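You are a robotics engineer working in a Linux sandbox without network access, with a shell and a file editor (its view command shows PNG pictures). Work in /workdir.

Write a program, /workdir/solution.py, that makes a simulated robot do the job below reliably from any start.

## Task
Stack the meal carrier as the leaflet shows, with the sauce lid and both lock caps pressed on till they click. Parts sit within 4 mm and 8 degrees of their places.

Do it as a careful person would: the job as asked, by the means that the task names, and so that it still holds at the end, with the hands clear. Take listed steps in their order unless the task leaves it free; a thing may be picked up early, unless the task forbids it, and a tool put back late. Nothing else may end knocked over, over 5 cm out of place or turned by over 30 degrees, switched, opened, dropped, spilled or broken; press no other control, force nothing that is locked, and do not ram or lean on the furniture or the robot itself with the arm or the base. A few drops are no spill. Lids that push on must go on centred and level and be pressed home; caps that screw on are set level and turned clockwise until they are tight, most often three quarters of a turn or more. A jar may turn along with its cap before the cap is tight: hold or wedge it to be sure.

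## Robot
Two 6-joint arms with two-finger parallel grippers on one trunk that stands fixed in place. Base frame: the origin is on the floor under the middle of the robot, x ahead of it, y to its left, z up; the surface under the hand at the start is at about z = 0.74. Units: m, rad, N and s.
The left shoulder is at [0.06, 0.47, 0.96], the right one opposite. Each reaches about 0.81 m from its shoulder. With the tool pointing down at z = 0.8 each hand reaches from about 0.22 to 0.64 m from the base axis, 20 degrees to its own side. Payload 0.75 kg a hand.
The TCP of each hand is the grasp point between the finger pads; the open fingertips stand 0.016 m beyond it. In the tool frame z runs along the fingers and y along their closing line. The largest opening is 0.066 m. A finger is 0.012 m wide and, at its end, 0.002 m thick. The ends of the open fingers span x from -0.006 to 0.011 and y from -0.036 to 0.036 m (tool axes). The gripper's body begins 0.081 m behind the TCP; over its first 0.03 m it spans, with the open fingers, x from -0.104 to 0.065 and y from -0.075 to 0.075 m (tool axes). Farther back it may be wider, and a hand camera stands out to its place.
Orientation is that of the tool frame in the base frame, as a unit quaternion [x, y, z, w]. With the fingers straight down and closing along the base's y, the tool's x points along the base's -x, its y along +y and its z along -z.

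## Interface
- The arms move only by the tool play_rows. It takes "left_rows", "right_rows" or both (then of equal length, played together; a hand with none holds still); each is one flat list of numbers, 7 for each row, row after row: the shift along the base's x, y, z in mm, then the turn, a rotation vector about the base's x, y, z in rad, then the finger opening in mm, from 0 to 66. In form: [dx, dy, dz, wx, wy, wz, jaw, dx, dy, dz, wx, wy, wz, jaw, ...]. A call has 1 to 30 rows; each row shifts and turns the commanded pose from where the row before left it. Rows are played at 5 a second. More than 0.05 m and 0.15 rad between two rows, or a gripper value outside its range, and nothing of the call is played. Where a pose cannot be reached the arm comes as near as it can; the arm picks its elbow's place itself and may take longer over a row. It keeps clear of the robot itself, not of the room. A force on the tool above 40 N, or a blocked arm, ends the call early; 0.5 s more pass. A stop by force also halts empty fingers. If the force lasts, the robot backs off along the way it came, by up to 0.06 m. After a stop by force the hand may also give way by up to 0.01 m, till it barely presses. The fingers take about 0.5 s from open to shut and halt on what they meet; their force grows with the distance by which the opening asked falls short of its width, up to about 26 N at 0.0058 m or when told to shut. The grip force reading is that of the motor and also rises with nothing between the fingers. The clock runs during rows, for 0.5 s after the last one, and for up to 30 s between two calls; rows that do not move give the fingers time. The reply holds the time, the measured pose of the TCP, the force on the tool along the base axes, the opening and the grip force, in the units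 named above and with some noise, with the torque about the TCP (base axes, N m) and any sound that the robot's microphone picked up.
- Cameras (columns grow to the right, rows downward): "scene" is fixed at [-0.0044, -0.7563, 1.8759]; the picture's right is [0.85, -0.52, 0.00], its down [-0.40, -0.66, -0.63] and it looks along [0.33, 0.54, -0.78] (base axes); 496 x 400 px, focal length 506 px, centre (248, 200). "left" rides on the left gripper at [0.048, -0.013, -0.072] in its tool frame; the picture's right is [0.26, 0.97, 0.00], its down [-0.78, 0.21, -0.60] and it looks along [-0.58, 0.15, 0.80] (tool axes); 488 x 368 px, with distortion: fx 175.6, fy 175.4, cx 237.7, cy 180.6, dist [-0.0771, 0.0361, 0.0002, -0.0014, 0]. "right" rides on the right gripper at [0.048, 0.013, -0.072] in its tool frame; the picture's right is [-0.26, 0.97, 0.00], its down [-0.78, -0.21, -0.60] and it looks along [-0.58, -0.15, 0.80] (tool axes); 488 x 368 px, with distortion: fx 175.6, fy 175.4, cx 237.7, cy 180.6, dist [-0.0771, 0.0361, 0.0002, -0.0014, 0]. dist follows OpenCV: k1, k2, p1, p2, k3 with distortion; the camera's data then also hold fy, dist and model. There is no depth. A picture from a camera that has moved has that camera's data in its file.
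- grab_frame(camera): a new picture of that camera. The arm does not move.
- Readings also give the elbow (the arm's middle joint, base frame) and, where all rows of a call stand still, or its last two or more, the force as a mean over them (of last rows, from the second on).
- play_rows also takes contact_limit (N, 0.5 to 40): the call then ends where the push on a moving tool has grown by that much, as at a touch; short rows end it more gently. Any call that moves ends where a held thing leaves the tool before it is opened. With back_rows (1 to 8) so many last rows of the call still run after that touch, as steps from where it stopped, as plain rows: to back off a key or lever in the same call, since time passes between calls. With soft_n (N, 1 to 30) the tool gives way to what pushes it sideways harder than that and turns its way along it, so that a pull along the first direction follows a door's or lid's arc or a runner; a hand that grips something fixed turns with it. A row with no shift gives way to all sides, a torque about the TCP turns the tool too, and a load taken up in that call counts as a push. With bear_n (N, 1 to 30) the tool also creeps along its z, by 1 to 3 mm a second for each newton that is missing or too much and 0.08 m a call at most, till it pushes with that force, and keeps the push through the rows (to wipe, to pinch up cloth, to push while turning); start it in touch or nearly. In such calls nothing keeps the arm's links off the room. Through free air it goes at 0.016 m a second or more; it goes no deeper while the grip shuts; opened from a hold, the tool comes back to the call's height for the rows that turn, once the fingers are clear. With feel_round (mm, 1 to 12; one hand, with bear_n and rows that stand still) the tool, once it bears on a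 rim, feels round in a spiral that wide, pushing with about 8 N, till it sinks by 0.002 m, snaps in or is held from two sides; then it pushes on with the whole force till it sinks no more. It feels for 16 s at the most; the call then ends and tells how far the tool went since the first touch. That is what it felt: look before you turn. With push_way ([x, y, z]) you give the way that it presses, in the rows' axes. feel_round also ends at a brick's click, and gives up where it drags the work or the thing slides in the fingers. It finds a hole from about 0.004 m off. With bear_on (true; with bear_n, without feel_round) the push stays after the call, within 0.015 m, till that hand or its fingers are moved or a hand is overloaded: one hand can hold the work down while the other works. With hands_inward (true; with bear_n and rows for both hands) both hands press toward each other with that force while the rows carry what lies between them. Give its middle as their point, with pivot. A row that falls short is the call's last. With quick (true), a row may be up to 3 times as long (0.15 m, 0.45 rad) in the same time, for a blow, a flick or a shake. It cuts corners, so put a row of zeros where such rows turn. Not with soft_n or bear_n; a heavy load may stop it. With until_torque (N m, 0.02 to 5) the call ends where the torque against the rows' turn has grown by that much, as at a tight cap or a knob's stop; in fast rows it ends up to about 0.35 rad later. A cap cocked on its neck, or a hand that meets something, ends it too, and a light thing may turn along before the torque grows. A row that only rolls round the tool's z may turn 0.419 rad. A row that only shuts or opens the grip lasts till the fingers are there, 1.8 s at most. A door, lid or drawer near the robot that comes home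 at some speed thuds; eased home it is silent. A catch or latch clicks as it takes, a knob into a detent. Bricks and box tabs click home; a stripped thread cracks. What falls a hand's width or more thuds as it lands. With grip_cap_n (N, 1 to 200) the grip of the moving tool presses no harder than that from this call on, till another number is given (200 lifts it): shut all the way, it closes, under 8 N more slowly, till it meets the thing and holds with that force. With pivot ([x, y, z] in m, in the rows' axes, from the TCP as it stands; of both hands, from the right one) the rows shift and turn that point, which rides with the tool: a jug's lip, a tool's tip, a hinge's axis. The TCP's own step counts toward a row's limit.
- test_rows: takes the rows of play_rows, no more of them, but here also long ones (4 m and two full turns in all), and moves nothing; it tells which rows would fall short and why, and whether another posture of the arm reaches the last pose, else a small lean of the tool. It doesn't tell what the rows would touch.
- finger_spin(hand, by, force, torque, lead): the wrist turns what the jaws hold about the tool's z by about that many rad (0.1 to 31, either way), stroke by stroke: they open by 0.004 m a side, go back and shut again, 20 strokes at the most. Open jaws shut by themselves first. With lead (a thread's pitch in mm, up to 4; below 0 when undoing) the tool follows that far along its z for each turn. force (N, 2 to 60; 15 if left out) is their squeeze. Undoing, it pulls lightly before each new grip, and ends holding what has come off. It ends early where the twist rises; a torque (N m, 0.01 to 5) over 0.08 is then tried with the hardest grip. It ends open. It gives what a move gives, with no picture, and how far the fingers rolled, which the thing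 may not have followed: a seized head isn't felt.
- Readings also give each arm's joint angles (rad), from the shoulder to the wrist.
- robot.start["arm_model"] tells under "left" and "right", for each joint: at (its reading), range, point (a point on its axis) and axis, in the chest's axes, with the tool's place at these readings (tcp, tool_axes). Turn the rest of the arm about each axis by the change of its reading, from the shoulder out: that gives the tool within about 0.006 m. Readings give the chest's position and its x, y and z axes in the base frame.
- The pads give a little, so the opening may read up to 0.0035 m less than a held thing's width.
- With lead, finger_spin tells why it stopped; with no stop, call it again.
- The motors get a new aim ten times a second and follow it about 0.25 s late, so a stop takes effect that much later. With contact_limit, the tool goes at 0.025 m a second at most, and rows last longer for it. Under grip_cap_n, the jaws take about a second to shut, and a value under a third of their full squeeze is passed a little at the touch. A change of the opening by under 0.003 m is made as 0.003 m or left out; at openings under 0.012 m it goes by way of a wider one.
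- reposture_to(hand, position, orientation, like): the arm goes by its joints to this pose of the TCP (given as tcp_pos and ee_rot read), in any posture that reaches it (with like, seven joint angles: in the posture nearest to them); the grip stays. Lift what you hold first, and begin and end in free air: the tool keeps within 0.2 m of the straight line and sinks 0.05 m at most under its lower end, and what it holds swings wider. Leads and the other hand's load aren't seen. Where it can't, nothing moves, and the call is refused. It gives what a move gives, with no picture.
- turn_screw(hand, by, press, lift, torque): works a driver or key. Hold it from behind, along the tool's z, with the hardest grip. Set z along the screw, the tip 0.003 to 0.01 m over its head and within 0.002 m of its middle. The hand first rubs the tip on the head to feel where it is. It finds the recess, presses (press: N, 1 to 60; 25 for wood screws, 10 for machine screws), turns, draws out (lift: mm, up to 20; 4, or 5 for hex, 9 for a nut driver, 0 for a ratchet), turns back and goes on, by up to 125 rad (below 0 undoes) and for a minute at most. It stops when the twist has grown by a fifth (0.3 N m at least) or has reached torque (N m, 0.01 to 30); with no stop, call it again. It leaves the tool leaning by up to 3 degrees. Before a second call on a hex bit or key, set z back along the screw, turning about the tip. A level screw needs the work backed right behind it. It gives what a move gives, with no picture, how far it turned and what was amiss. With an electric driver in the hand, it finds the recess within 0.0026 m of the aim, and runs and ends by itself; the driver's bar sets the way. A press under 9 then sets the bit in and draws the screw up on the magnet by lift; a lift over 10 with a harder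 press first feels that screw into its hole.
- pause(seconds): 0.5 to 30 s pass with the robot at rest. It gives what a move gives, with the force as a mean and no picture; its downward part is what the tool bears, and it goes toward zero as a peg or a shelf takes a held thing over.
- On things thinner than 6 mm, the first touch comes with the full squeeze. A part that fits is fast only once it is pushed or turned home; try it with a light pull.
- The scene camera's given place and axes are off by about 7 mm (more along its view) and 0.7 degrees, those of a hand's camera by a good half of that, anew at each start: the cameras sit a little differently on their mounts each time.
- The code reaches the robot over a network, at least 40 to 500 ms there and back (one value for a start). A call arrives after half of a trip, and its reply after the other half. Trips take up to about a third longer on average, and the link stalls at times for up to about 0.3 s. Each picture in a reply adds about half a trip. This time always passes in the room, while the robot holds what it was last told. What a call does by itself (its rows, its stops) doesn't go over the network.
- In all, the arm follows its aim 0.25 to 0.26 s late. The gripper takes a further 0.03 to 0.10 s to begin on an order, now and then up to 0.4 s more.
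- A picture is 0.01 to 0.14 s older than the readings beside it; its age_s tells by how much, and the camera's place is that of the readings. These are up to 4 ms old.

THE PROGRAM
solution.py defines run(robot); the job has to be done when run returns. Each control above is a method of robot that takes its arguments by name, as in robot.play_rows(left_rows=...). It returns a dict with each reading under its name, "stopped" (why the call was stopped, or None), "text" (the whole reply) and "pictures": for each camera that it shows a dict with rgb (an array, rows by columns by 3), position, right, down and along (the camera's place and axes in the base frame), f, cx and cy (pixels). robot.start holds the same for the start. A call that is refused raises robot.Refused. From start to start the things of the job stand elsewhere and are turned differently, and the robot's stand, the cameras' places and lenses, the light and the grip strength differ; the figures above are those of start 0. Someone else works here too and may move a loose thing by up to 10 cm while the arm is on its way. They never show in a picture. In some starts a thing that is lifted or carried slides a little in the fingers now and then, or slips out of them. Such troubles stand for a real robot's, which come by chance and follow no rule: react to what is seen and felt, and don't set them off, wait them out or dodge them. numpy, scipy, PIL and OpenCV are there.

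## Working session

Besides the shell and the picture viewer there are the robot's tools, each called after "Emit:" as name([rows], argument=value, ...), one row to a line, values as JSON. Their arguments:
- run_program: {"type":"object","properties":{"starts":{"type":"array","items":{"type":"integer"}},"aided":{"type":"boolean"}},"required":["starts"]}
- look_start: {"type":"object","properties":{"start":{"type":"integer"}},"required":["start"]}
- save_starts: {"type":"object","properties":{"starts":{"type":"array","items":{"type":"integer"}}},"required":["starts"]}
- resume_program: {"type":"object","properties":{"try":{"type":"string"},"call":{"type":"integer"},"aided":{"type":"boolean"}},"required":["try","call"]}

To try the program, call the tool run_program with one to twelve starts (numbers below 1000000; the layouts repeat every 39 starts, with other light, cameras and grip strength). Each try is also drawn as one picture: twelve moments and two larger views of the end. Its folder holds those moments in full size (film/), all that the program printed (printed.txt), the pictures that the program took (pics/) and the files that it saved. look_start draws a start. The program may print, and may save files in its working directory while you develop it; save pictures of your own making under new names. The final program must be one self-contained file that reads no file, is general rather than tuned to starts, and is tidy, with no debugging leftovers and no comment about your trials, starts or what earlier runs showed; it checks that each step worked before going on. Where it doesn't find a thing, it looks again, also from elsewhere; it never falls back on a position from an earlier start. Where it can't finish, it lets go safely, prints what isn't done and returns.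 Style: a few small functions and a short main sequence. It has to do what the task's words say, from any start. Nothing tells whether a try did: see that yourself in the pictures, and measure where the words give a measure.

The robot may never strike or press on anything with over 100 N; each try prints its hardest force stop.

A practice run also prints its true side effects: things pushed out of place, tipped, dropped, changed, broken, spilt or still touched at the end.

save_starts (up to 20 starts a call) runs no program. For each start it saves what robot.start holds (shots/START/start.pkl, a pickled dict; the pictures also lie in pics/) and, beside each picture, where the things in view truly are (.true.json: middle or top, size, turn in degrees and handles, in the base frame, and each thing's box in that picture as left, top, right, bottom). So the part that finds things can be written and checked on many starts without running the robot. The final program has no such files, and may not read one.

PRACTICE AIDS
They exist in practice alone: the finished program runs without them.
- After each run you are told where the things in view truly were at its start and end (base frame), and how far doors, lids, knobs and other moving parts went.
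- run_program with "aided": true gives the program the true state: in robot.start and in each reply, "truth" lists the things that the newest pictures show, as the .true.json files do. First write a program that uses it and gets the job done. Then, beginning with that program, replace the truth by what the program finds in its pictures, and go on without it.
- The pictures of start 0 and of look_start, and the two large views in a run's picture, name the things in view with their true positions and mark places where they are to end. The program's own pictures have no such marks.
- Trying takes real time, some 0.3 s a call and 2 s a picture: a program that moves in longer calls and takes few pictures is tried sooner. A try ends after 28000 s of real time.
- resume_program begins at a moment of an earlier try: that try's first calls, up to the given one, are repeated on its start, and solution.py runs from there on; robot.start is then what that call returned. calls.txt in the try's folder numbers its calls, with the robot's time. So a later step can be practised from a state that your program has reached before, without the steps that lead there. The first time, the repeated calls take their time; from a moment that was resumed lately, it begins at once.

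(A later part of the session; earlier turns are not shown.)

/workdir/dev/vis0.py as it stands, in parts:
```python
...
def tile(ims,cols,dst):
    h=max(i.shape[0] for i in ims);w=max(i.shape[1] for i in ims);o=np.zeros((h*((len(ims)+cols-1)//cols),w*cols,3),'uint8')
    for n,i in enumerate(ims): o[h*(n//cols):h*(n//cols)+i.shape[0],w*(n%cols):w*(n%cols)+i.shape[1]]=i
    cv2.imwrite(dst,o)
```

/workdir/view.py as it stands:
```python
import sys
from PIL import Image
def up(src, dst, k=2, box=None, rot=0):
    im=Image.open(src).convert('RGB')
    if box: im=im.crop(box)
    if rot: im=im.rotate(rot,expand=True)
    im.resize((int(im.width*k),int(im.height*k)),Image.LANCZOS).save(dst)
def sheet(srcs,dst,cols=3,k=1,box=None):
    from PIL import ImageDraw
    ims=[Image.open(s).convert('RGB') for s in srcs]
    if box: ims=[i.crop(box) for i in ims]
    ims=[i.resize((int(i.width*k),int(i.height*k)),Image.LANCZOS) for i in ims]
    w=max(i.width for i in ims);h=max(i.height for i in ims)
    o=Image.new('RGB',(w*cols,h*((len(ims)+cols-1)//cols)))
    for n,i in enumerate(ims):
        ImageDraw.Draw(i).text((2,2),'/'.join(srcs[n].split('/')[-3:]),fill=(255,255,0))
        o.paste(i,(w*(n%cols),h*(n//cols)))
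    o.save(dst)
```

Emit:
run_program(starts=[0,1,3,5,7,9,11,13,17,23,31,35], aided=true)

```text
start 0: the program ran to its end; ended at 67 s after 38 calls; force stops 0; side effects: none; picture: runs/019_start0/film.png
truly, at the start (base frame, m): carrier frame middle [0.535, 0.021, 0.839], turned 15.0 degrees; blue carrier pot middle [0.328, 0.234, 0.767], turned -77.0 degrees; yellow carrier pot middle [0.535, 0.222, 0.767], turned -124.0 degrees; red carrier pot middle [0.518, 0.421, 0.767], turned 176.0 degrees; carrier lid middle [0.312, -0.123, 0.748], turned -87.0 degrees; carrier lid middle [0.579, -0.147, 0.748], turned 0.0 degrees; carrier lid middle [0.325, -0.267, 0.748], turned 4.0 degrees; pot divider middle [0.604, -0.316, 0.766], turned -60.0 degrees; sauce tub middle [0.318, -0.412, 0.754], turned 57.0 degrees; carrier handle middle [0.364, 0.036, 0.762], turned -65.0 degrees; sauce lid middle [0.539, -0.292, 0.754], turned 122.0 degrees; lock cap middle [0.481, -0.113, 0.75], turned -116.0 degrees; lock cap middle [0.396, -0.422, 0.75], turned 42.0 degrees; meal carrier leaflet middle [0.764, 0.06, 0.873], turned -87.0 degrees
truly, at the end (base frame, m): carrier frame middle [0.535, 0.021, 0.839], turned 15.0 degrees; blue carrier pot middle [0.328, 0.234, 0.767], turned -77.0 degrees; yellow carrier pot middle [0.535, 0.222, 0.767], turned -124.0 degrees; red carrier pot middle [0.518, 0.421, 0.767], turned 176.0 degrees; carrier lid middle [0.312, -0.123, 0.748], turned -87.0 degrees; carrier lid middle [0.579, -0.147, 0.748], turned 0.0 degrees; carrier lid middle [0.325, -0.267, 0.748], turned 4.0 degrees; pot divider middle [0.604, -0.316, 0.766], turned -60.0 degrees; sauce tub middle [0.318, -0.412, 0.754], turned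 57.0 degrees; carrier handle middle [0.364, 0.036, 0.762], turned -65.0 degrees; sauce lid middle [0.539, -0.292, 0.754], turned 122.0 degrees; lock cap middle [0.396, -0.422, 0.75], turned 42.0 degrees; white pizza box lid flap middle [0.4, -0.625, 0.741], turned to 0.0 degrees (shut 90.0, open 0.0); white pizza box left lid wing middle [0.304, -0.722, 0.741], turned to 0.0 degrees (shut 90.0, open 0.0); drying board middle [0.56, -0.341, 0.751], turned -60.0 degrees; white pizza box lid middle [0.4, -0.725, 0.741], turned to 0.0 degrees (shut 90.0, open 0.0)
truly, parts that move: white pizza box lid flap turns from 90 (shut) to 0 (open) degrees: 0 at the start, 0 to 0 on the way, 0 at the end; white pizza box left lid wing turns from 90 (shut) to 0 (open) degrees: 0 at the start, 0 to 0 on the way, 0 at the end; white pizza box right lid wing turns from 90 (shut) to 0 (open) degrees: 0 at the start, 0 to 0 on the way, 0 at the end; white pizza box lid turns from 90 (shut) to 0 (open) degrees: 0 at the start, 0 to 0 on the way, 0 at the end

start 1: the program ran to its end; ended at 62 s after 38 calls; force stops 0; side effects: none; picture: runs/019_start1/film.png
truly, at the start (base frame, m): carrier frame middle [0.533, 0.036, 0.839], turned -172.0 degrees; blue carrier pot middle [0.386, 0.286, 0.767], turned 174.0 degrees; yellow carrier pot middle [0.592, 0.227, 0.767], turned 25.0 degrees; red carrier pot middle [0.528, 0.466, 0.767], turned 28.0 degrees; carrier lid middle [0.332, -0.136, 0.748], turned -92.0 degrees; carrier lid middle [0.607, -0.143, 0.748], turned -61.0 degrees; carrier lid middle [0.397, -0.35, 0.748], turned -103.0 degrees; pot divider middle [0.627, -0.326, 0.766], turned -89.0 degrees; sauce tub middle [0.587, -0.45, 0.754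], turned 136.0 degrees; carrier handle middle [0.297, 0.056, 0.762], turned -100.0 degrees; sauce lid middle [0.377, -0.017, 0.745], turned 109.0 degrees; lock cap middle [0.678, -0.341, 0.749], turned -88.0 degrees; white pizza box left lid wing middle [0.354, -0.722, 0.741], turned to 0.0 degrees (shut 90.0, open 0.0); white pizza box left back ear middle [0.344, -0.832, 0.741], turned to 0.0 degrees (shut 90.0, open 0.0); white pizza box lid middle [0.45, -0.726, 0.741], turned to 0.0 degrees (shut 90.0, open 0.0); white pizza box back wall middle [0.45, -0.831, 0.741], turned to -0.0 degrees (shut 90.0, open 0.0)
truly, at the end (base frame, m): carrier frame middle [0.533, 0.036, 0.839], turned -172.0 degrees; blue carrier pot middle [0.386, 0.286, 0.767], turned 174.0 degrees; yellow carrier pot middle [0.592, 0.227, 0.767], turned 25.0 degrees; red carrier pot middle [0.528, 0.466, 0.767], turned 28.0 degrees; carrier lid middle [0.332, -0.136, 0.748], turned -92.0 degrees; carrier lid middle [0.607, -0.143, 0.748], turned -61.0 degrees; carrier lid middle [0.397, -0.35, 0.748], turned -103.0 degrees; pot divider middle [0.627, -0.326, 0.766], turned -89.0 degrees; sauce tub middle [0.587, -0.45, 0.754], turned 136.0 degrees; carrier handle middle [0.297, 0.056, 0.762], turned -100.0 degrees; sauce lid middle [0.377, -0.017, 0.745], turned 109.0 degrees; lock cap middle [0.557, -0.272, 0.759], turned -56.0 degrees; lock cap middle [0.678, -0.341, 0.749], turned -88.0 degrees; white pizza box lid flap middle [0.45, -0.625, 0.741], turned to 0.0 degrees (shut 90.0, open 0.0); white pizza box left lid wing middle [0.354, -0.722, 0.741], turned to 0.0 degrees (shut 90.0, open 0.0); drying board middle [0.577, -0.327, 0.751], turned -89.0 degrees
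truly, parts that move: white pizza box left lid wing turns from 90 (shut) to 0 (open) degrees: 0 at the start, 0 to 0 on the way, 0 at the end; white pizza box left back ear turns from 90 (shut) to 0 (open) degrees: 0 at the start, 0 to 0 on the way, 0 at the end; white pizza box lid turns from 90 (shut) to 0 (open) degrees: 0 at the start, 0 to 0 on the way, 0 at the end; white pizza box back wall turns from 90 (shut) to 0 (open) degrees: -0 at the start, -0 to -0 on the way, -0 at the end; white pizza box lid flap turns from 90 (shut) to 0 (open) degrees: 0 at the start, 0 to 0 on the way, 0 at the end; white pizza box right lid wing turns from 90 (shut) to 0 (open) degrees: 0 at the start, 0 to 0 on the way, 0 at the end

start 3: the program ran to its end; ended at 54 s after 38 calls; force stops 0; side effects: none; picture: runs/019_start3/film.png
truly, at the start (base frame, m): carrier frame middle [0.489, 0.124, 0.839], turned -176.0 degrees; blue carrier pot middle [0.353, 0.352, 0.767], turned 59.0 degrees; yellow carrier pot middle [0.564, 0.359, 0.767], turned 93.0 degrees; red carrier pot middle [0.362, 0.541, 0.767], turned 169.0 degrees; carrier lid middle [0.351, -0.029, 0.748], turned -96.0 degrees; carrier lid middle [0.503, -0.021, 0.748], turned -89.0 degrees; carrier lid middle [0.317, -0.248, 0.748], turned -91.0 degrees; pot divider middle [0.538, -0.201, 0.766], turned -86.0 degrees; sauce tub middle [0.475, -0.122, 0.761], turned -87.0 degrees; carrier handle middle [0.317, 0.135, 0.762], turned -78.0 degrees; sauce lid middle [0.614, -0.062, 0.745], turned -37.0 degrees; lock cap middle [0.495, -0.386, 0.75], turned -64.0 degrees; lock cap middle [0.591, -0.336, 0.75], turned -97.0 degrees; drying board middle [0.488, -0.204, 0.751],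 turned -86.0 degrees
truly, at the end (base frame, m): carrier frame middle [0.489, 0.124, 0.839], turned -176.0 degrees; blue carrier pot middle [0.353, 0.352, 0.767], turned 59.0 degrees; yellow carrier pot middle [0.564, 0.359, 0.767], turned 93.0 degrees; red carrier pot middle [0.362, 0.541, 0.767], turned 169.0 degrees; carrier lid middle [0.351, -0.029, 0.748], turned -96.0 degrees; carrier lid middle [0.503, -0.021, 0.748], turned -89.0 degrees; carrier lid middle [0.317, -0.248, 0.748], turned -91.0 degrees; pot divider middle [0.538, -0.201, 0.766], turned -86.0 degrees; carrier handle middle [0.317, 0.135, 0.762], turned -78.0 degrees; lock cap middle [0.495, -0.386, 0.75], turned -64.0 degrees; lock cap middle [0.591, -0.336, 0.75], turned -97.0 degrees; white pizza box lid flap middle [0.4, -0.525, 0.741], turned to 0.0 degrees (shut 90.0, open 0.0); white pizza box left lid wing middle [0.304, -0.622, 0.741], turned to 0.0 degrees (shut 90.0, open 0.0); white pizza box lid middle [0.4, -0.626, 0.741], turned to 0.0 degrees (shut 90.0, open 0.0); white pizza box right lid wing middle [0.495, -0.622, 0.741], turned to 0.0 degrees (shut 90.0, open 0.0); white pizza box left back ear middle [0.294, -0.732, 0.741], turned to 0.0 degrees (shut 90.0, open 0.0)
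truly, parts that move: white pizza box lid flap turns from 90 (shut) to 0 (open) degrees: 0 at the start, 0 to 0 on the way, 0 at the end; white pizza box left lid wing turns from 90 (shut) to 0 (open) degrees: 0 at the start, 0 to 0 on the way, 0 at the end; white pizza box lid turns from 90 (shut) to 0 (open) degrees: 0 at the start, 0 to 0 on the way, 0 at the end; white pizza box right lid wing turns from 90 (shut) to 0 (open) degrees: 0 at the start, 0 to 0 on the way, 0 at the end; white pizza box left back ear turns from 90 (shut) to 0 (open) degrees: 0 at the start, 0 to 0 on the way, 0 at the end

start 5: the program ran to its end; ended at 61 s after 38 calls; force stops 0; side effects: none; picture: runs/019_start5/film.png
truly, at the start (base frame, m): carrier frame middle [0.567, -0.061, 0.839], turned 93.0 degrees; blue carrier pot middle [0.324, 0.129, 0.767], turned -84.0 degrees; yellow carrier pot middle [0.565, 0.13, 0.767], turned -88.0 degrees; red carrier pot middle [0.326, 0.333, 0.767], turned 114.0 degrees; carrier lid middle [0.311, -0.228, 0.748], turned -83.0 degrees; carrier lid middle [0.5, -0.228, 0.748], turned -84.0 degrees; carrier lid middle [0.287, -0.435, 0.748], turned -89.0 degrees; pot divider middle [0.535, -0.41, 0.766], turned -90.0 degrees; sauce tub middle [0.391, -0.439, 0.759], turned -111.0 degrees; carrier handle middle [0.29, -0.065, 0.762], turned -72.0 degrees; sauce lid middle [0.622, -0.352, 0.745], turned 136.0 degrees; lock cap middle [0.391, 0.013, 0.75], turned 96.0 degrees; lock cap middle [0.591, -0.438, 0.75], turned -155.0 degrees; drying board middle [0.485, -0.41, 0.751], turned -90.0 degrees; meal carrier leaflet middle [0.766, -0.062, 0.873], turned -94.0 degrees
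truly, at the end (base frame, m): carrier frame middle [0.567, -0.061, 0.839], turned 93.0 degrees; blue carrier pot middle [0.324, 0.129, 0.767], turned -84.0 degrees; yellow carrier pot middle [0.565, 0.13, 0.767], turned -88.0 degrees; red carrier pot middle [0.326, 0.333, 0.767], turned 114.0 degrees; carrier lid middle [0.311, -0.228, 0.748], turned -83.0 degrees; carrier lid middle [0.5, -0.228, 0.748], turned -84.0 degrees; carrier lid middle [0.287, -0.435, 0.748], turned -89.0 degrees; pot divider middle [0.535, -0.41, 0.766], turned -90.0 degrees; sauce tub middle [0.391, -0.439, 0.759], turned -111.0 degrees; carrier handle middle [0.29, -0.065, 0.762], turned -72.0 degrees; sauce lid middle [0.622, -0.352, 0.745], turned 136.0 degrees; lock cap middle [0.391, 0.013, 0.75], turned 96.0 degrees; lock cap middle [0.591, -0.438, 0.75], turned -155.0 degrees; drying board middle [0.485, -0.41, 0.751], turned -90.0 degrees; white pizza box lid flap middle [0.4, -0.725, 0.741], turned to 0.0 degrees (shut 90.0, open 0.0)
truly, parts that move: white pizza box lid flap turns from 90 (shut) to 0 (open) degrees: 0 at the start, 0 to 0 on the way, 0 at the end; white pizza box right lid wing turns from 90 (shut) to 0 (open) degrees: 0 at the start, 0 to 0 on the way, 0 at the end

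start 7: the program ran to its end; ended at 59 s after 38 calls; force stops 0; side effects: none; picture: runs/019_start7/film.png
truly, at the start (base frame, m): carrier frame middle [0.547, -0.054, 0.839], turned 72.0 degrees; blue carrier pot middle [0.337, 0.145, 0.767], turned 83.0 degrees; yellow carrier pot middle [0.548, 0.151, 0.767], turned -101.0 degrees; red carrier pot middle [0.392, 0.338, 0.767], turned 175.0 degrees; carrier lid middle [0.342, -0.258, 0.748], turned -96.0 degrees; carrier lid middle [0.515, -0.255, 0.748], turned -3.0 degrees; carrier lid middle [0.357, -0.421, 0.748], turned 106.0 degrees; pot divider middle [0.585, -0.41, 0.766], turned -90.0 degrees; sauce tub middle [0.654, -0.413, 0.754], turned -16.0 degrees; carrier handle middle [0.357, -0.077, 0.762], turned -62.0 degrees; sauce lid middle [0.547, -0.54, 0.745], turned -16.0 degrees; lock cap middle [0.549, -0.409, 0.759], turned 87.0 degrees; lock cap middle [0.662, -0.321, 0.75], turned -112.0 degrees; drying board middle [0.535, -0.41, 0.751], turned -90.0 degrees
truly, at the end (base frame, m): carrier frame middle [0.547, -0.054, 0.839], turned 72.0 degrees; blue carrier pot middle [0.337, 0.145, 0.767], turned 83.0 degrees; yellow carrier pot middle [0.548, 0.151, 0.767], turned -101.0 degrees; red carrier pot middle [0.392, 0.338, 0.767], turned 175.0 degrees; carrier lid middle [0.342, -0.258, 0.748], turned -96.0 degrees; carrier lid middle [0.515, -0.255, 0.748], turned -3.0 degrees; carrier lid middle [0.357, -0.421, 0.748], turned 106.0 degrees; pot divider middle [0.585, -0.41, 0.766], turned -90.0 degrees; sauce tub middle [0.654, -0.413, 0.754], turned -16.0 degrees; carrier handle middle [0.357, -0.077, 0.762], turned -62.0 degrees; sauce lid middle [0.547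, -0.54, 0.745], turned -16.0 degrees; lock cap middle [0.549, -0.409, 0.759], turned 87.0 degrees; lock cap middle [0.662, -0.321, 0.75], turned -112.0 degrees; drying board middle [0.535, -0.41, 0.751], turned -90.0 degrees
truly, parts that move: white pizza box lid flap turns from 90 (shut) to 0 (open) degrees: 0 at the start, 0 to 0 on the way, 0 at the end; white pizza box right lid wing turns from 90 (shut) to 0 (open) degrees: 0 at the start, 0 to 0 on the way, 0 at the end

start 9: the program ran to its end; ended at 51 s after 38 calls; force stops 0; side effects: none; picture: runs/019_start9/film.png
truly, at the start (base frame, m): carrier frame middle [0.506, 0.063, 0.839], turned 109.0 degrees; blue carrier pot middle [0.314, 0.249, 0.767], turned -118.0 degrees; yellow carrier pot middle [0.515, 0.254, 0.767], turned -168.0 degrees; red carrier pot middle [0.477, 0.438, 0.767], turned -10.0 degrees; carrier lid middle [0.356, -0.136, 0.748], turned -89.0 degrees; carrier lid middle [0.49, -0.135, 0.748], turned -90.0 degrees; carrier lid middle [0.316, -0.305, 0.748], turned -95.0 degrees; pot divider middle [0.535, -0.31, 0.766], turned -90.0 degrees; sauce tub middle [0.667, -0.329, 0.754], turned -65.0 degrees; carrier handle middle [0.311, 0.035, 0.762], turned -121.0 degrees; sauce lid middle [0.617, -0.15, 0.745], turned -114.0 degrees; lock cap middle [0.33, -0.422, 0.75], turned 167.0 degrees; lock cap middle [0.469, -0.223, 0.75], turned 52.0 degrees; drying board middle [0.485, -0.31, 0.751], turned -90.0 degrees
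truly, at the end (base frame, m): carrier frame middle [0.506, 0.063, 0.839], turned 109.0 degrees; blue carrier pot middle [0.314, 0.249, 0.767], turned -118.0 degrees; yellow carrier pot middle [0.515, 0.254, 0.767], turned -168.0 degrees; red carrier pot middle [0.477, 0.438, 0.767], turned -10.0 degrees; carrier lid middle [0.356, -0.136, 0.748], turned -89.0 degrees; carrier lid middle [0.49, -0.135, 0.748], turned -90.0 degrees; carrier lid middle [0.316, -0.305, 0.748], turned -95.0 degrees; pot divider middle [0.535, -0.31, 0.766], turned -90.0 degrees; sauce tub middle [0.667, -0.329, 0.754], turned -65.0 degrees; carrier handle middle [0.311, 0.035, 0.762], turned -121.0 degrees; lock cap middle [0.33, -0.422, 0.75], turned 167.0 degrees; white pizza box lid flap middle [0.4, -0.625, 0.741], turned to 0.0 degrees (shut 90.0, open 0.0); drying board middle [0.485, -0.31, 0.751], turned -90.0 degrees; white pizza box left lid wing middle [0.304, -0.722, 0.741], turned to 0.0 degrees (shut 90.0, open 0.0); white pizza box lid middle [0.4, -0.726, 0.741], turned to 0.0 degrees (shut 90.0, open 0.0)
truly, parts that move: white pizza box lid flap turns from 90 (shut) to 0 (open) degrees: 0 at the start, 0 to 0 on the way, 0 at the end; white pizza box left lid wing turns from 90 (shut) to 0 (open) degrees: 0 at the start, 0 to 0 on the way, 0 at the end; white pizza box right lid wing turns from 90 (shut) to 0 (open) degrees: 0 at the start, 0 to 0 on the way, 0 at the end; white pizza box lid turns from 90 (shut) to 0 (open) degrees: 0 at the start, 0 to 0 on the way, 0 at the end

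start 11: the program ran to its end; ended at 62 s after 38 calls; force stops 0; side effects: none; picture: runs/019_start11/film.png
truly, at the start (base frame, m): carrier frame middle [0.604, 0.11, 0.839], turned -178.0 degrees; blue carrier pot middle [0.357, 0.287, 0.767], turned -104.0 degrees; yellow carrier pot middle [0.616, 0.306, 0.767], turned 18.0 degrees; red carrier pot middle [0.431, 0.484, 0.767], turned 169.0 degrees; carrier lid middle [0.372, -0.156, 0.748], turned -84.0 degrees; carrier lid middle [0.523, -0.088, 0.748], turned -89.0 degrees; carrier lid middle [0.358, -0.376, 0.748], turned 27.0 degrees; pot divider middle [0.585, -0.26, 0.766], turned -90.0 degrees; sauce tub middle [0.467, 0.044, 0.754], turned 116.0 degrees; carrier handle middle [0.37, 0.087, 0.762], turned -82.0 degrees; sauce lid middle [0.485, -0.339, 0.753], turned 104.0 degrees; lock cap middle [0.699, -0.192, 0.75], turned 36.0 degrees; lock cap middle [0.643, -0.129, 0.75], turned -108.0 degrees
truly, at the end (base frame, m): carrier frame middle [0.604, 0.11, 0.839], turned -178.0 degrees; blue carrier pot middle [0.357, 0.287, 0.767], turned -104.0 degrees; yellow carrier pot middle [0.616, 0.306, 0.767], turned 18.0 degrees; red carrier pot middle [0.431, 0.484, 0.767], turned 169.0 degrees; carrier lid middle [0.372, -0.156, 0.748], turned -84.0 degrees; carrier lid middle [0.523, -0.088, 0.748], turned -89.0 degrees; carrier lid middle [0.358, -0.376, 0.748], turned 27.0 degrees; pot divider middle [0.585, -0.26, 0.766], turned -90.0 degrees; sauce tub middle [0.467, 0.044, 0.754], turned 116.0 degrees; carrier handle middle [0.37, 0.087, 0.762], turned -82.0 degrees; sauce lid middle [0.485, -0.339, 0.753], turned 104.0 degrees; lock cap middle [0.699,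 -0.192, 0.75], turned 36.0 degrees; lock cap middle [0.643, -0.129, 0.75], turned -108.0 degrees; white pizza box lid flap middle [0.45, -0.575, 0.741], turned to 0.0 degrees (shut 90.0, open 0.0); white pizza box left lid wing middle [0.354, -0.672, 0.741], turned to 0.0 degrees (shut 90.0, open 0.0); white pizza box lid middle [0.45, -0.675, 0.741], turned to 0.0 degrees (shut 90.0, open 0.0)
truly, parts that move: white pizza box lid flap turns from 90 (shut) to 0 (open) degrees: 0 at the start, 0 to 0 on the way, 0 at the end; white pizza box left lid wing turns from 90 (shut) to 0 (open) degrees: 0 at the start, 0 to 0 on the way, 0 at the end; white pizza box lid turns from 90 (shut) to 0 (open) degrees: 0 at the start, 0 to 0 on the way, 0 at the end; white pizza box right lid wing turns from 90 (shut) to 0 (open) degrees: 0 at the start, 0 to 0 on the way, 0 at the end

start 13: the program ran to its end; ended at 51 s after 38 calls; force stops 0; side effects: none; picture: runs/019_start13/film.png
truly, at the start (base frame, m): carrier frame middle [0.515, -0.005, 0.839], turned -16.0 degrees; blue carrier pot middle [0.386, 0.216, 0.767], turned -97.0 degrees; yellow carrier pot middle [0.585, 0.221, 0.767], turned 164.0 degrees; red carrier pot middle [0.469, 0.393, 0.767], turned 4.0 degrees; carrier lid middle [0.377, -0.181, 0.748], turned -90.0 degrees; carrier lid middle [0.55, -0.172, 0.748], turned -178.0 degrees; carrier lid middle [0.375, -0.319, 0.748], turned -2.0 degrees; pot divider middle [0.675, -0.334, 0.766], turned -91.0 degrees; sauce tub middle [0.622, -0.494, 0.754], turned 178.0 degrees; carrier handle middle [0.336, -0.018, 0.762], turned -82.0 degrees; sauce lid middle [0.656, -0.141, 0.745], turned 16.0 degrees; lock cap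 middle [0.454, -0.446, 0.75], turned 159.0 degrees; lock cap middle [0.315, -0.416, 0.75], turned -122.0 degrees; drying board middle [0.625, -0.333, 0.751], turned -91.0 degrees
truly, at the end (base frame, m): carrier frame middle [0.515, -0.005, 0.839], turned -16.0 degrees; blue carrier pot middle [0.386, 0.216, 0.767], turned -97.0 degrees; yellow carrier pot middle [0.585, 0.221, 0.767], turned 164.0 degrees; red carrier pot middle [0.469, 0.393, 0.767], turned 4.0 degrees; carrier lid middle [0.377, -0.181, 0.748], turned -90.0 degrees; carrier lid middle [0.55, -0.172, 0.748], turned -178.0 degrees; carrier lid middle [0.375, -0.319, 0.748], turned -2.0 degrees; pot divider middle [0.675, -0.334, 0.766], turned -91.0 degrees; sauce tub middle [0.622, -0.494, 0.754], turned 178.0 degrees; carrier handle middle [0.336, -0.018, 0.762], turned -82.0 degrees; sauce lid middle [0.656, -0.141, 0.745], turned 16.0 degrees; lock cap middle [0.454, -0.446, 0.75], turned 159.0 degrees; lock cap middle [0.315, -0.416, 0.75], turned -122.0 degrees; white pizza box lid flap middle [0.45, -0.675, 0.741], turned to 0.0 degrees (shut 90.0, open 0.0)
truly, parts that move: white pizza box lid flap turns from 90 (shut) to 0 (open) degrees: 0 at the start, 0 to 0 on the way, 0 at the end; white pizza box right lid wing turns from 90 (shut) to 0 (open) degrees: 0 at the start, 0 to 0 on the way, 0 at the end

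start 17: the program ran to its end; ended at 52 s after 38 calls; force stops 0; side effects: none; picture: runs/019_start17/film.png
truly, at the start (base frame, m): carrier frame middle [0.563, -0.009, 0.839], turned -10.0 degrees; blue carrier pot middle [0.352, 0.2, 0.767], turned -91.0 degrees; yellow carrier pot middle [0.604, 0.204, 0.767], turned -73.0 degrees; red carrier pot middle [0.505, 0.406, 0.767], turned 27.0 degrees; carrier lid middle [0.366, -0.233, 0.748], turned -92.0 degrees; carrier lid middle [0.526, -0.202, 0.748], turned -96.0 degrees; carrier lid middle [0.359, -0.436, 0.748], turned 5.0 degrees; pot divider middle [0.585, -0.36, 0.766], turned -90.0 degrees; sauce tub middle [0.667, -0.158, 0.754], turned -131.0 degrees; carrier handle middle [0.343, 0.0, 0.762], turned -78.0 degrees; sauce lid middle [0.707, -0.373, 0.745], turned -135.0 degrees; lock cap middle [0.583, -0.505, 0.75], turned -12.0 degrees; lock cap middle [0.478, -0.455, 0.749], turned 1.0 degrees; drying board middle [0.535, -0.36, 0.751], turned -90.0 degrees
truly, at the end (base frame, m): carrier frame middle [0.563, -0.009, 0.839], turned -10.0 degrees; blue carrier pot middle [0.352, 0.2, 0.767], turned -91.0 degrees; yellow carrier pot middle [0.604, 0.204, 0.767], turned -73.0 degrees; red carrier pot middle [0.505, 0.406, 0.767], turned 27.0 degrees; carrier lid middle [0.366, -0.233, 0.748], turned -92.0 degrees; carrier lid middle [0.526, -0.202, 0.748], turned -96.0 degrees; carrier lid middle [0.359, -0.436, 0.748], turned 5.0 degrees; pot divider middle [0.585, -0.36, 0.766], turned -90.0 degrees; sauce tub middle [0.667, -0.158, 0.754], turned -131.0 degrees; carrier handle middle [0.343, 0.0, 0.762], turned -78.0 degrees; sauce lid middle [0.707, -0.373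, 0.745], turned -135.0 degrees; lock cap middle [0.583, -0.505, 0.75], turned -12.0 degrees; lock cap middle [0.478, -0.455, 0.749], turned 1.0 degrees; drying board middle [0.535, -0.36, 0.751], turned -90.0 degrees; white pizza box lid flap middle [0.45, -0.675, 0.741], turned to 0.0 degrees (shut 90.0, open 0.0)
truly, parts that move: white pizza box lid flap turns from 90 (shut) to 0 (open) degrees: 0 at the start, 0 to 0 on the way, 0 at the end; white pizza box right lid wing turns from 90 (shut) to 0 (open) degrees: 0 at the start, 0 to 0 on the way, 0 at the end

start 23: the program ran to its end; ended at 64 s after 38 calls; force stops 0; side effects: none; picture: runs/019_start23/film.png
truly, at the start (base frame, m): carrier frame middle [0.584, 0.091, 0.839], turned -3.0 degrees; blue carrier pot middle [0.368, 0.314, 0.767], turned -180.0 degrees; yellow carrier pot middle [0.554, 0.302, 0.767], turned -103.0 degrees; red carrier pot middle [0.461, 0.49, 0.767], turned 165.0 degrees; carrier lid middle [0.35, -0.075, 0.748], turned -82.0 degrees; carrier lid middle [0.563, -0.085, 0.748], turned 0.0 degrees; carrier lid middle [0.33, -0.233, 0.748], turned -87.0 degrees; pot divider middle [0.585, -0.26, 0.766], turned -90.0 degrees; sauce tub middle [0.363, -0.377, 0.754], turned 29.0 degrees; carrier handle middle [0.383, 0.102, 0.762], turned -116.0 degrees; sauce lid middle [0.697, -0.223, 0.745], turned 9.0 degrees; lock cap middle [0.464, -0.052, 0.75], turned 72.0 degrees; lock cap middle [0.666, -0.313, 0.75], turned -53.0 degrees; drying board middle [0.535, -0.26, 0.751], turned -90.0 degrees
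truly, at the end (base frame, m): carrier frame middle [0.584, 0.091, 0.839], turned -3.0 degrees; blue carrier pot middle [0.368, 0.314, 0.767], turned -180.0 degrees; yellow carrier pot middle [0.554, 0.302, 0.767], turned -103.0 degrees; red carrier pot middle [0.461, 0.49, 0.767], turned 165.0 degrees; carrier lid middle [0.35, -0.075, 0.748], turned -82.0 degrees; carrier lid middle [0.563, -0.085, 0.748], turned 0.0 degrees; carrier lid middle [0.33, -0.233, 0.748], turned -87.0 degrees; pot divider middle [0.585, -0.26, 0.766], turned -90.0 degrees; sauce tub middle [0.363, -0.377, 0.754], turned 29.0 degrees; carrier handle middle [0.383, 0.102, 0.762], turned -116.0 degrees; sauce lid middle [0.697, -0.223, 0.745], turned 9.0 degrees; lock cap middle [0.666, -0.313, 0.75], turned -53.0 degrees; white pizza box lid flap middle [0.45, -0.575, 0.741], turned to 0.0 degrees (shut 90.0, open 0.0); white pizza box left lid wing middle [0.354, -0.672, 0.741], turned to 0.0 degrees (shut 90.0, open 0.0); white pizza box lid middle [0.45, -0.675, 0.741], turned to 0.0 degrees (shut 90.0, open 0.0); drying board middle [0.535, -0.26, 0.751], turned -90.0 degrees
truly, parts that move: white pizza box lid flap turns from 90 (shut) to 0 (open) degrees: 0 at the start, 0 to 0 on the way, 0 at the end; white pizza box left lid wing turns from 90 (shut) to 0 (open) degrees: 0 at the start, 0 to 0 on the way, 0 at the end; white pizza box lid turns from 90 (shut) to 0 (open) degrees: 0 at the start, 0 to 0 on the way, 0 at the end; white pizza box right lid wing turns from 90 (shut) to 0 (open) degrees: 0 at the start, 0 to 0 on the way, 0 at the end

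start 31: the program ran to its end; ended at 54 s after 38 calls; force stops 0; side effects: none; picture: runs/019_start31/film.png
truly, at the start (base frame, m): carrier frame middle [0.51, -0.01, 0.839], turned -90.0 degrees; blue carrier pot middle [0.445, 0.183, 0.767], turned -86.0 degrees; yellow carrier pot middle [0.629, 0.233, 0.767], turned 62.0 degrees; red carrier pot middle [0.366, 0.378, 0.767], turned 171.0 degrees; carrier lid middle [0.337, -0.174, 0.748], turned -82.0 degrees; carrier lid middle [0.578, -0.185, 0.748], turned 16.0 degrees; carrier lid middle [0.383, -0.425, 0.748], turned -2.0 degrees; pot divider middle [0.623, -0.398, 0.766], turned -90.0 degrees; sauce tub middle [0.385, 0.051, 0.754], turned 85.0 degrees; carrier handle middle [0.303, 0.046, 0.762], turned -79.0 degrees; sauce lid middle [0.666, -0.362, 0.751], turned 97.0 degrees; lock cap middle [0.638, -0.037, 0.75], turned -21.0 degrees; lock cap middle [0.553, -0.328, 0.759], turned -47.0 degrees; drying board middle [0.573, -0.398, 0.751], turned -90.0 degrees; meal carrier leaflet middle [0.783, -0.1, 0.873], turned -95.0 degrees
truly, at the end (base frame, m): carrier frame middle [0.51, -0.01, 0.839], turned -90.0 degrees; blue carrier pot middle [0.445, 0.183, 0.767], turned -86.0 degrees; yellow carrier pot middle [0.629, 0.233, 0.767], turned 62.0 degrees; red carrier pot middle [0.366, 0.378, 0.767], turned 171.0 degrees; carrier lid middle [0.337, -0.174, 0.748], turned -82.0 degrees; carrier lid middle [0.578, -0.185, 0.748], turned 16.0 degrees; carrier lid middle [0.383, -0.425, 0.748], turned -2.0 degrees; pot divider middle [0.623, -0.398, 0.766], turned -90.0 degrees; sauce tub middle [0.385, 0.051, 0.754], turned 85.0 degrees; carrier handle middle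 [0.303, 0.046, 0.762], turned -79.0 degrees; sauce lid middle [0.666, -0.362, 0.751], turned 97.0 degrees; lock cap middle [0.638, -0.037, 0.75], turned -21.0 degrees; lock cap middle [0.553, -0.328, 0.759], turned -47.0 degrees; drying board middle [0.573, -0.398, 0.751], turned -90.0 degrees; white pizza box lid flap middle [0.45, -0.675, 0.741], turned to 0.0 degrees (shut 90.0, open 0.0)
truly, parts that move: white pizza box lid flap turns from 90 (shut) to 0 (open) degrees: 0 at the start, 0 to 0 on the way, 0 at the end; white pizza box right lid wing turns from 90 (shut) to 0 (open) degrees: 0 at the start, 0 to 0 on the way, 0 at the end

start 35: the program ran to its end; ended at 52 s after 38 calls; force stops 0; side effects: none; picture: runs/019_start35/film.png
truly, at the start (base frame, m): carrier frame middle [0.51, -0.01, 0.839], turned -90.0 degrees; blue carrier pot middle [0.424, 0.178, 0.767], turned -89.0 degrees; yellow carrier pot middle [0.614, 0.181, 0.767], turned 176.0 degrees; red carrier pot middle [0.544, 0.381, 0.767], turned -43.0 degrees; carrier lid middle [0.388, -0.178, 0.748], turned 89.0 degrees; carrier lid middle [0.611, -0.184, 0.748], turned -76.0 degrees; carrier lid middle [0.361, -0.439, 0.748], turned 174.0 degrees; pot divider middle [0.585, -0.36, 0.766], turned -90.0 degrees; sauce tub middle [0.516, -0.335, 0.763], turned 178.0 degrees; carrier handle middle [0.304, 0.016, 0.762], turned -84.0 degrees; sauce lid middle [0.685, -0.36, 0.745], turned 10.0 degrees; lock cap middle [0.526, -0.51, 0.75], turned 58.0 degrees; lock cap middle [0.527, -0.452, 0.749], turned -179.0 degrees; drying board middle [0.535, -0.36, 0.751], turned -90.0 degrees
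truly, at the end (base frame, m): carrier frame middle [0.51, -0.01, 0.839], turned -90.0 degrees; blue carrier pot middle [0.424, 0.178, 0.767], turned -89.0 degrees; yellow carrier pot middle [0.614, 0.181, 0.767], turned 176.0 degrees; red carrier pot middle [0.544, 0.381, 0.767], turned -43.0 degrees; carrier lid middle [0.388, -0.178, 0.748], turned 89.0 degrees; carrier lid middle [0.611, -0.184, 0.748], turned -76.0 degrees; carrier lid middle [0.361, -0.439, 0.748], turned 174.0 degrees; pot divider middle [0.585, -0.36, 0.766], turned -90.0 degrees; sauce tub middle [0.516, -0.335, 0.763], turned 178.0 degrees; carrier handle middle [0.304, 0.016, 0.762], turned -84.0 degrees; sauce lid middle [0.685, -0.36, 0.745], turned 10.0 degrees; lock cap middle [0.526, -0.51, 0.75], turned 58.0 degrees; lock cap middle [0.527, -0.452, 0.749], turned -179.0 degrees; drying board middle [0.535, -0.36, 0.751], turned -90.0 degrees; white pizza box lid flap middle [0.45, -0.675, 0.741], turned to 0.0 degrees (shut 90.0, open 0.0)
truly, parts that move: white pizza box lid flap turns from 90 (shut) to 0 (open) degrees: 0 at the start, 0 to 0 on the way, 0 at the end; white pizza box right lid wing turns from 90 (shut) to 0 (open) degrees: 0 at the start, 0 to 0 on the way, 0 at the end
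```

```bash
cd /workdir; python - <<'E'
import pickle,glob
L=pickle.load(open('runs/019_start0/log.pkl','rb'))
T={}
for e in L:
    if e[0]=='pic':
        for x in e[2]['truth']: T[x['name']]=x
for k in T:
    if 'board' in k or 'leaflet' in k: print(T[k])
from view import *
import sys;sys.path.insert(0,'dev')
from vis0 import *
ims=[]
def crop(f,x,y,w=110,h=80,k=4):
    im=cv2.imread(f)[max(y,0):y+h,max(x,0):x+w];ims.append(cv2.resize(im,None,fx=k,fy=k,interpolation=cv2.INTER_CUBIC))
crop('runs/011_start0/pics/119_right.png',120,25);crop('runs/011_start0/pics/121_right.png',135,5);crop('runs/011_start0/pics/154_right.png',270,5);crop('runs/009_start0/pics/082_right.png',170,20)
crop('runs/009_start0/pics/017_right.png',175,125,120);crop('runs/005_start0/pics/024_left.png',245,60);crop('runs/005_start0/pics/028_left.png',210,30);crop('runs/005_start0/pics/021_left.png',345,165)
crop('runs/005_start0/pics/036_right.png',170,140);crop('runs/005_start0/pics/043_right.png',378,0);crop('runs/005_start0/pics/043_right.png',378,65);crop('runs/005_start0/pics/028_left.png',20,5)
crop('runs/006_start0/pics/028_right.png',300,35);crop('runs/006_start0/pics/028_right.png',378,35);crop('runs/006_start0/pics/070_left.png',375,20);crop('runs/009_start0/pics/081_left.png',0,75)
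tile(ims,4,'v/a.png')
E
```

```text
{'name': 'drying board', 'centre': [0.56, -0.341, 0.751], 'size': [0.15, 0.16, 0.023], 'yaw': -60.0, 'tilt': 0, 'foot_top_z': [0.74, 0.763]}
{'name': 'meal carrier leaflet', 'centre': [0.764, 0.06, 0.873], 'size': [0.42, 0.193, 0.265], 'yaw': -87.0, 'tilt': 0, 'foot_top_z': [0.74, 1.005]}
```

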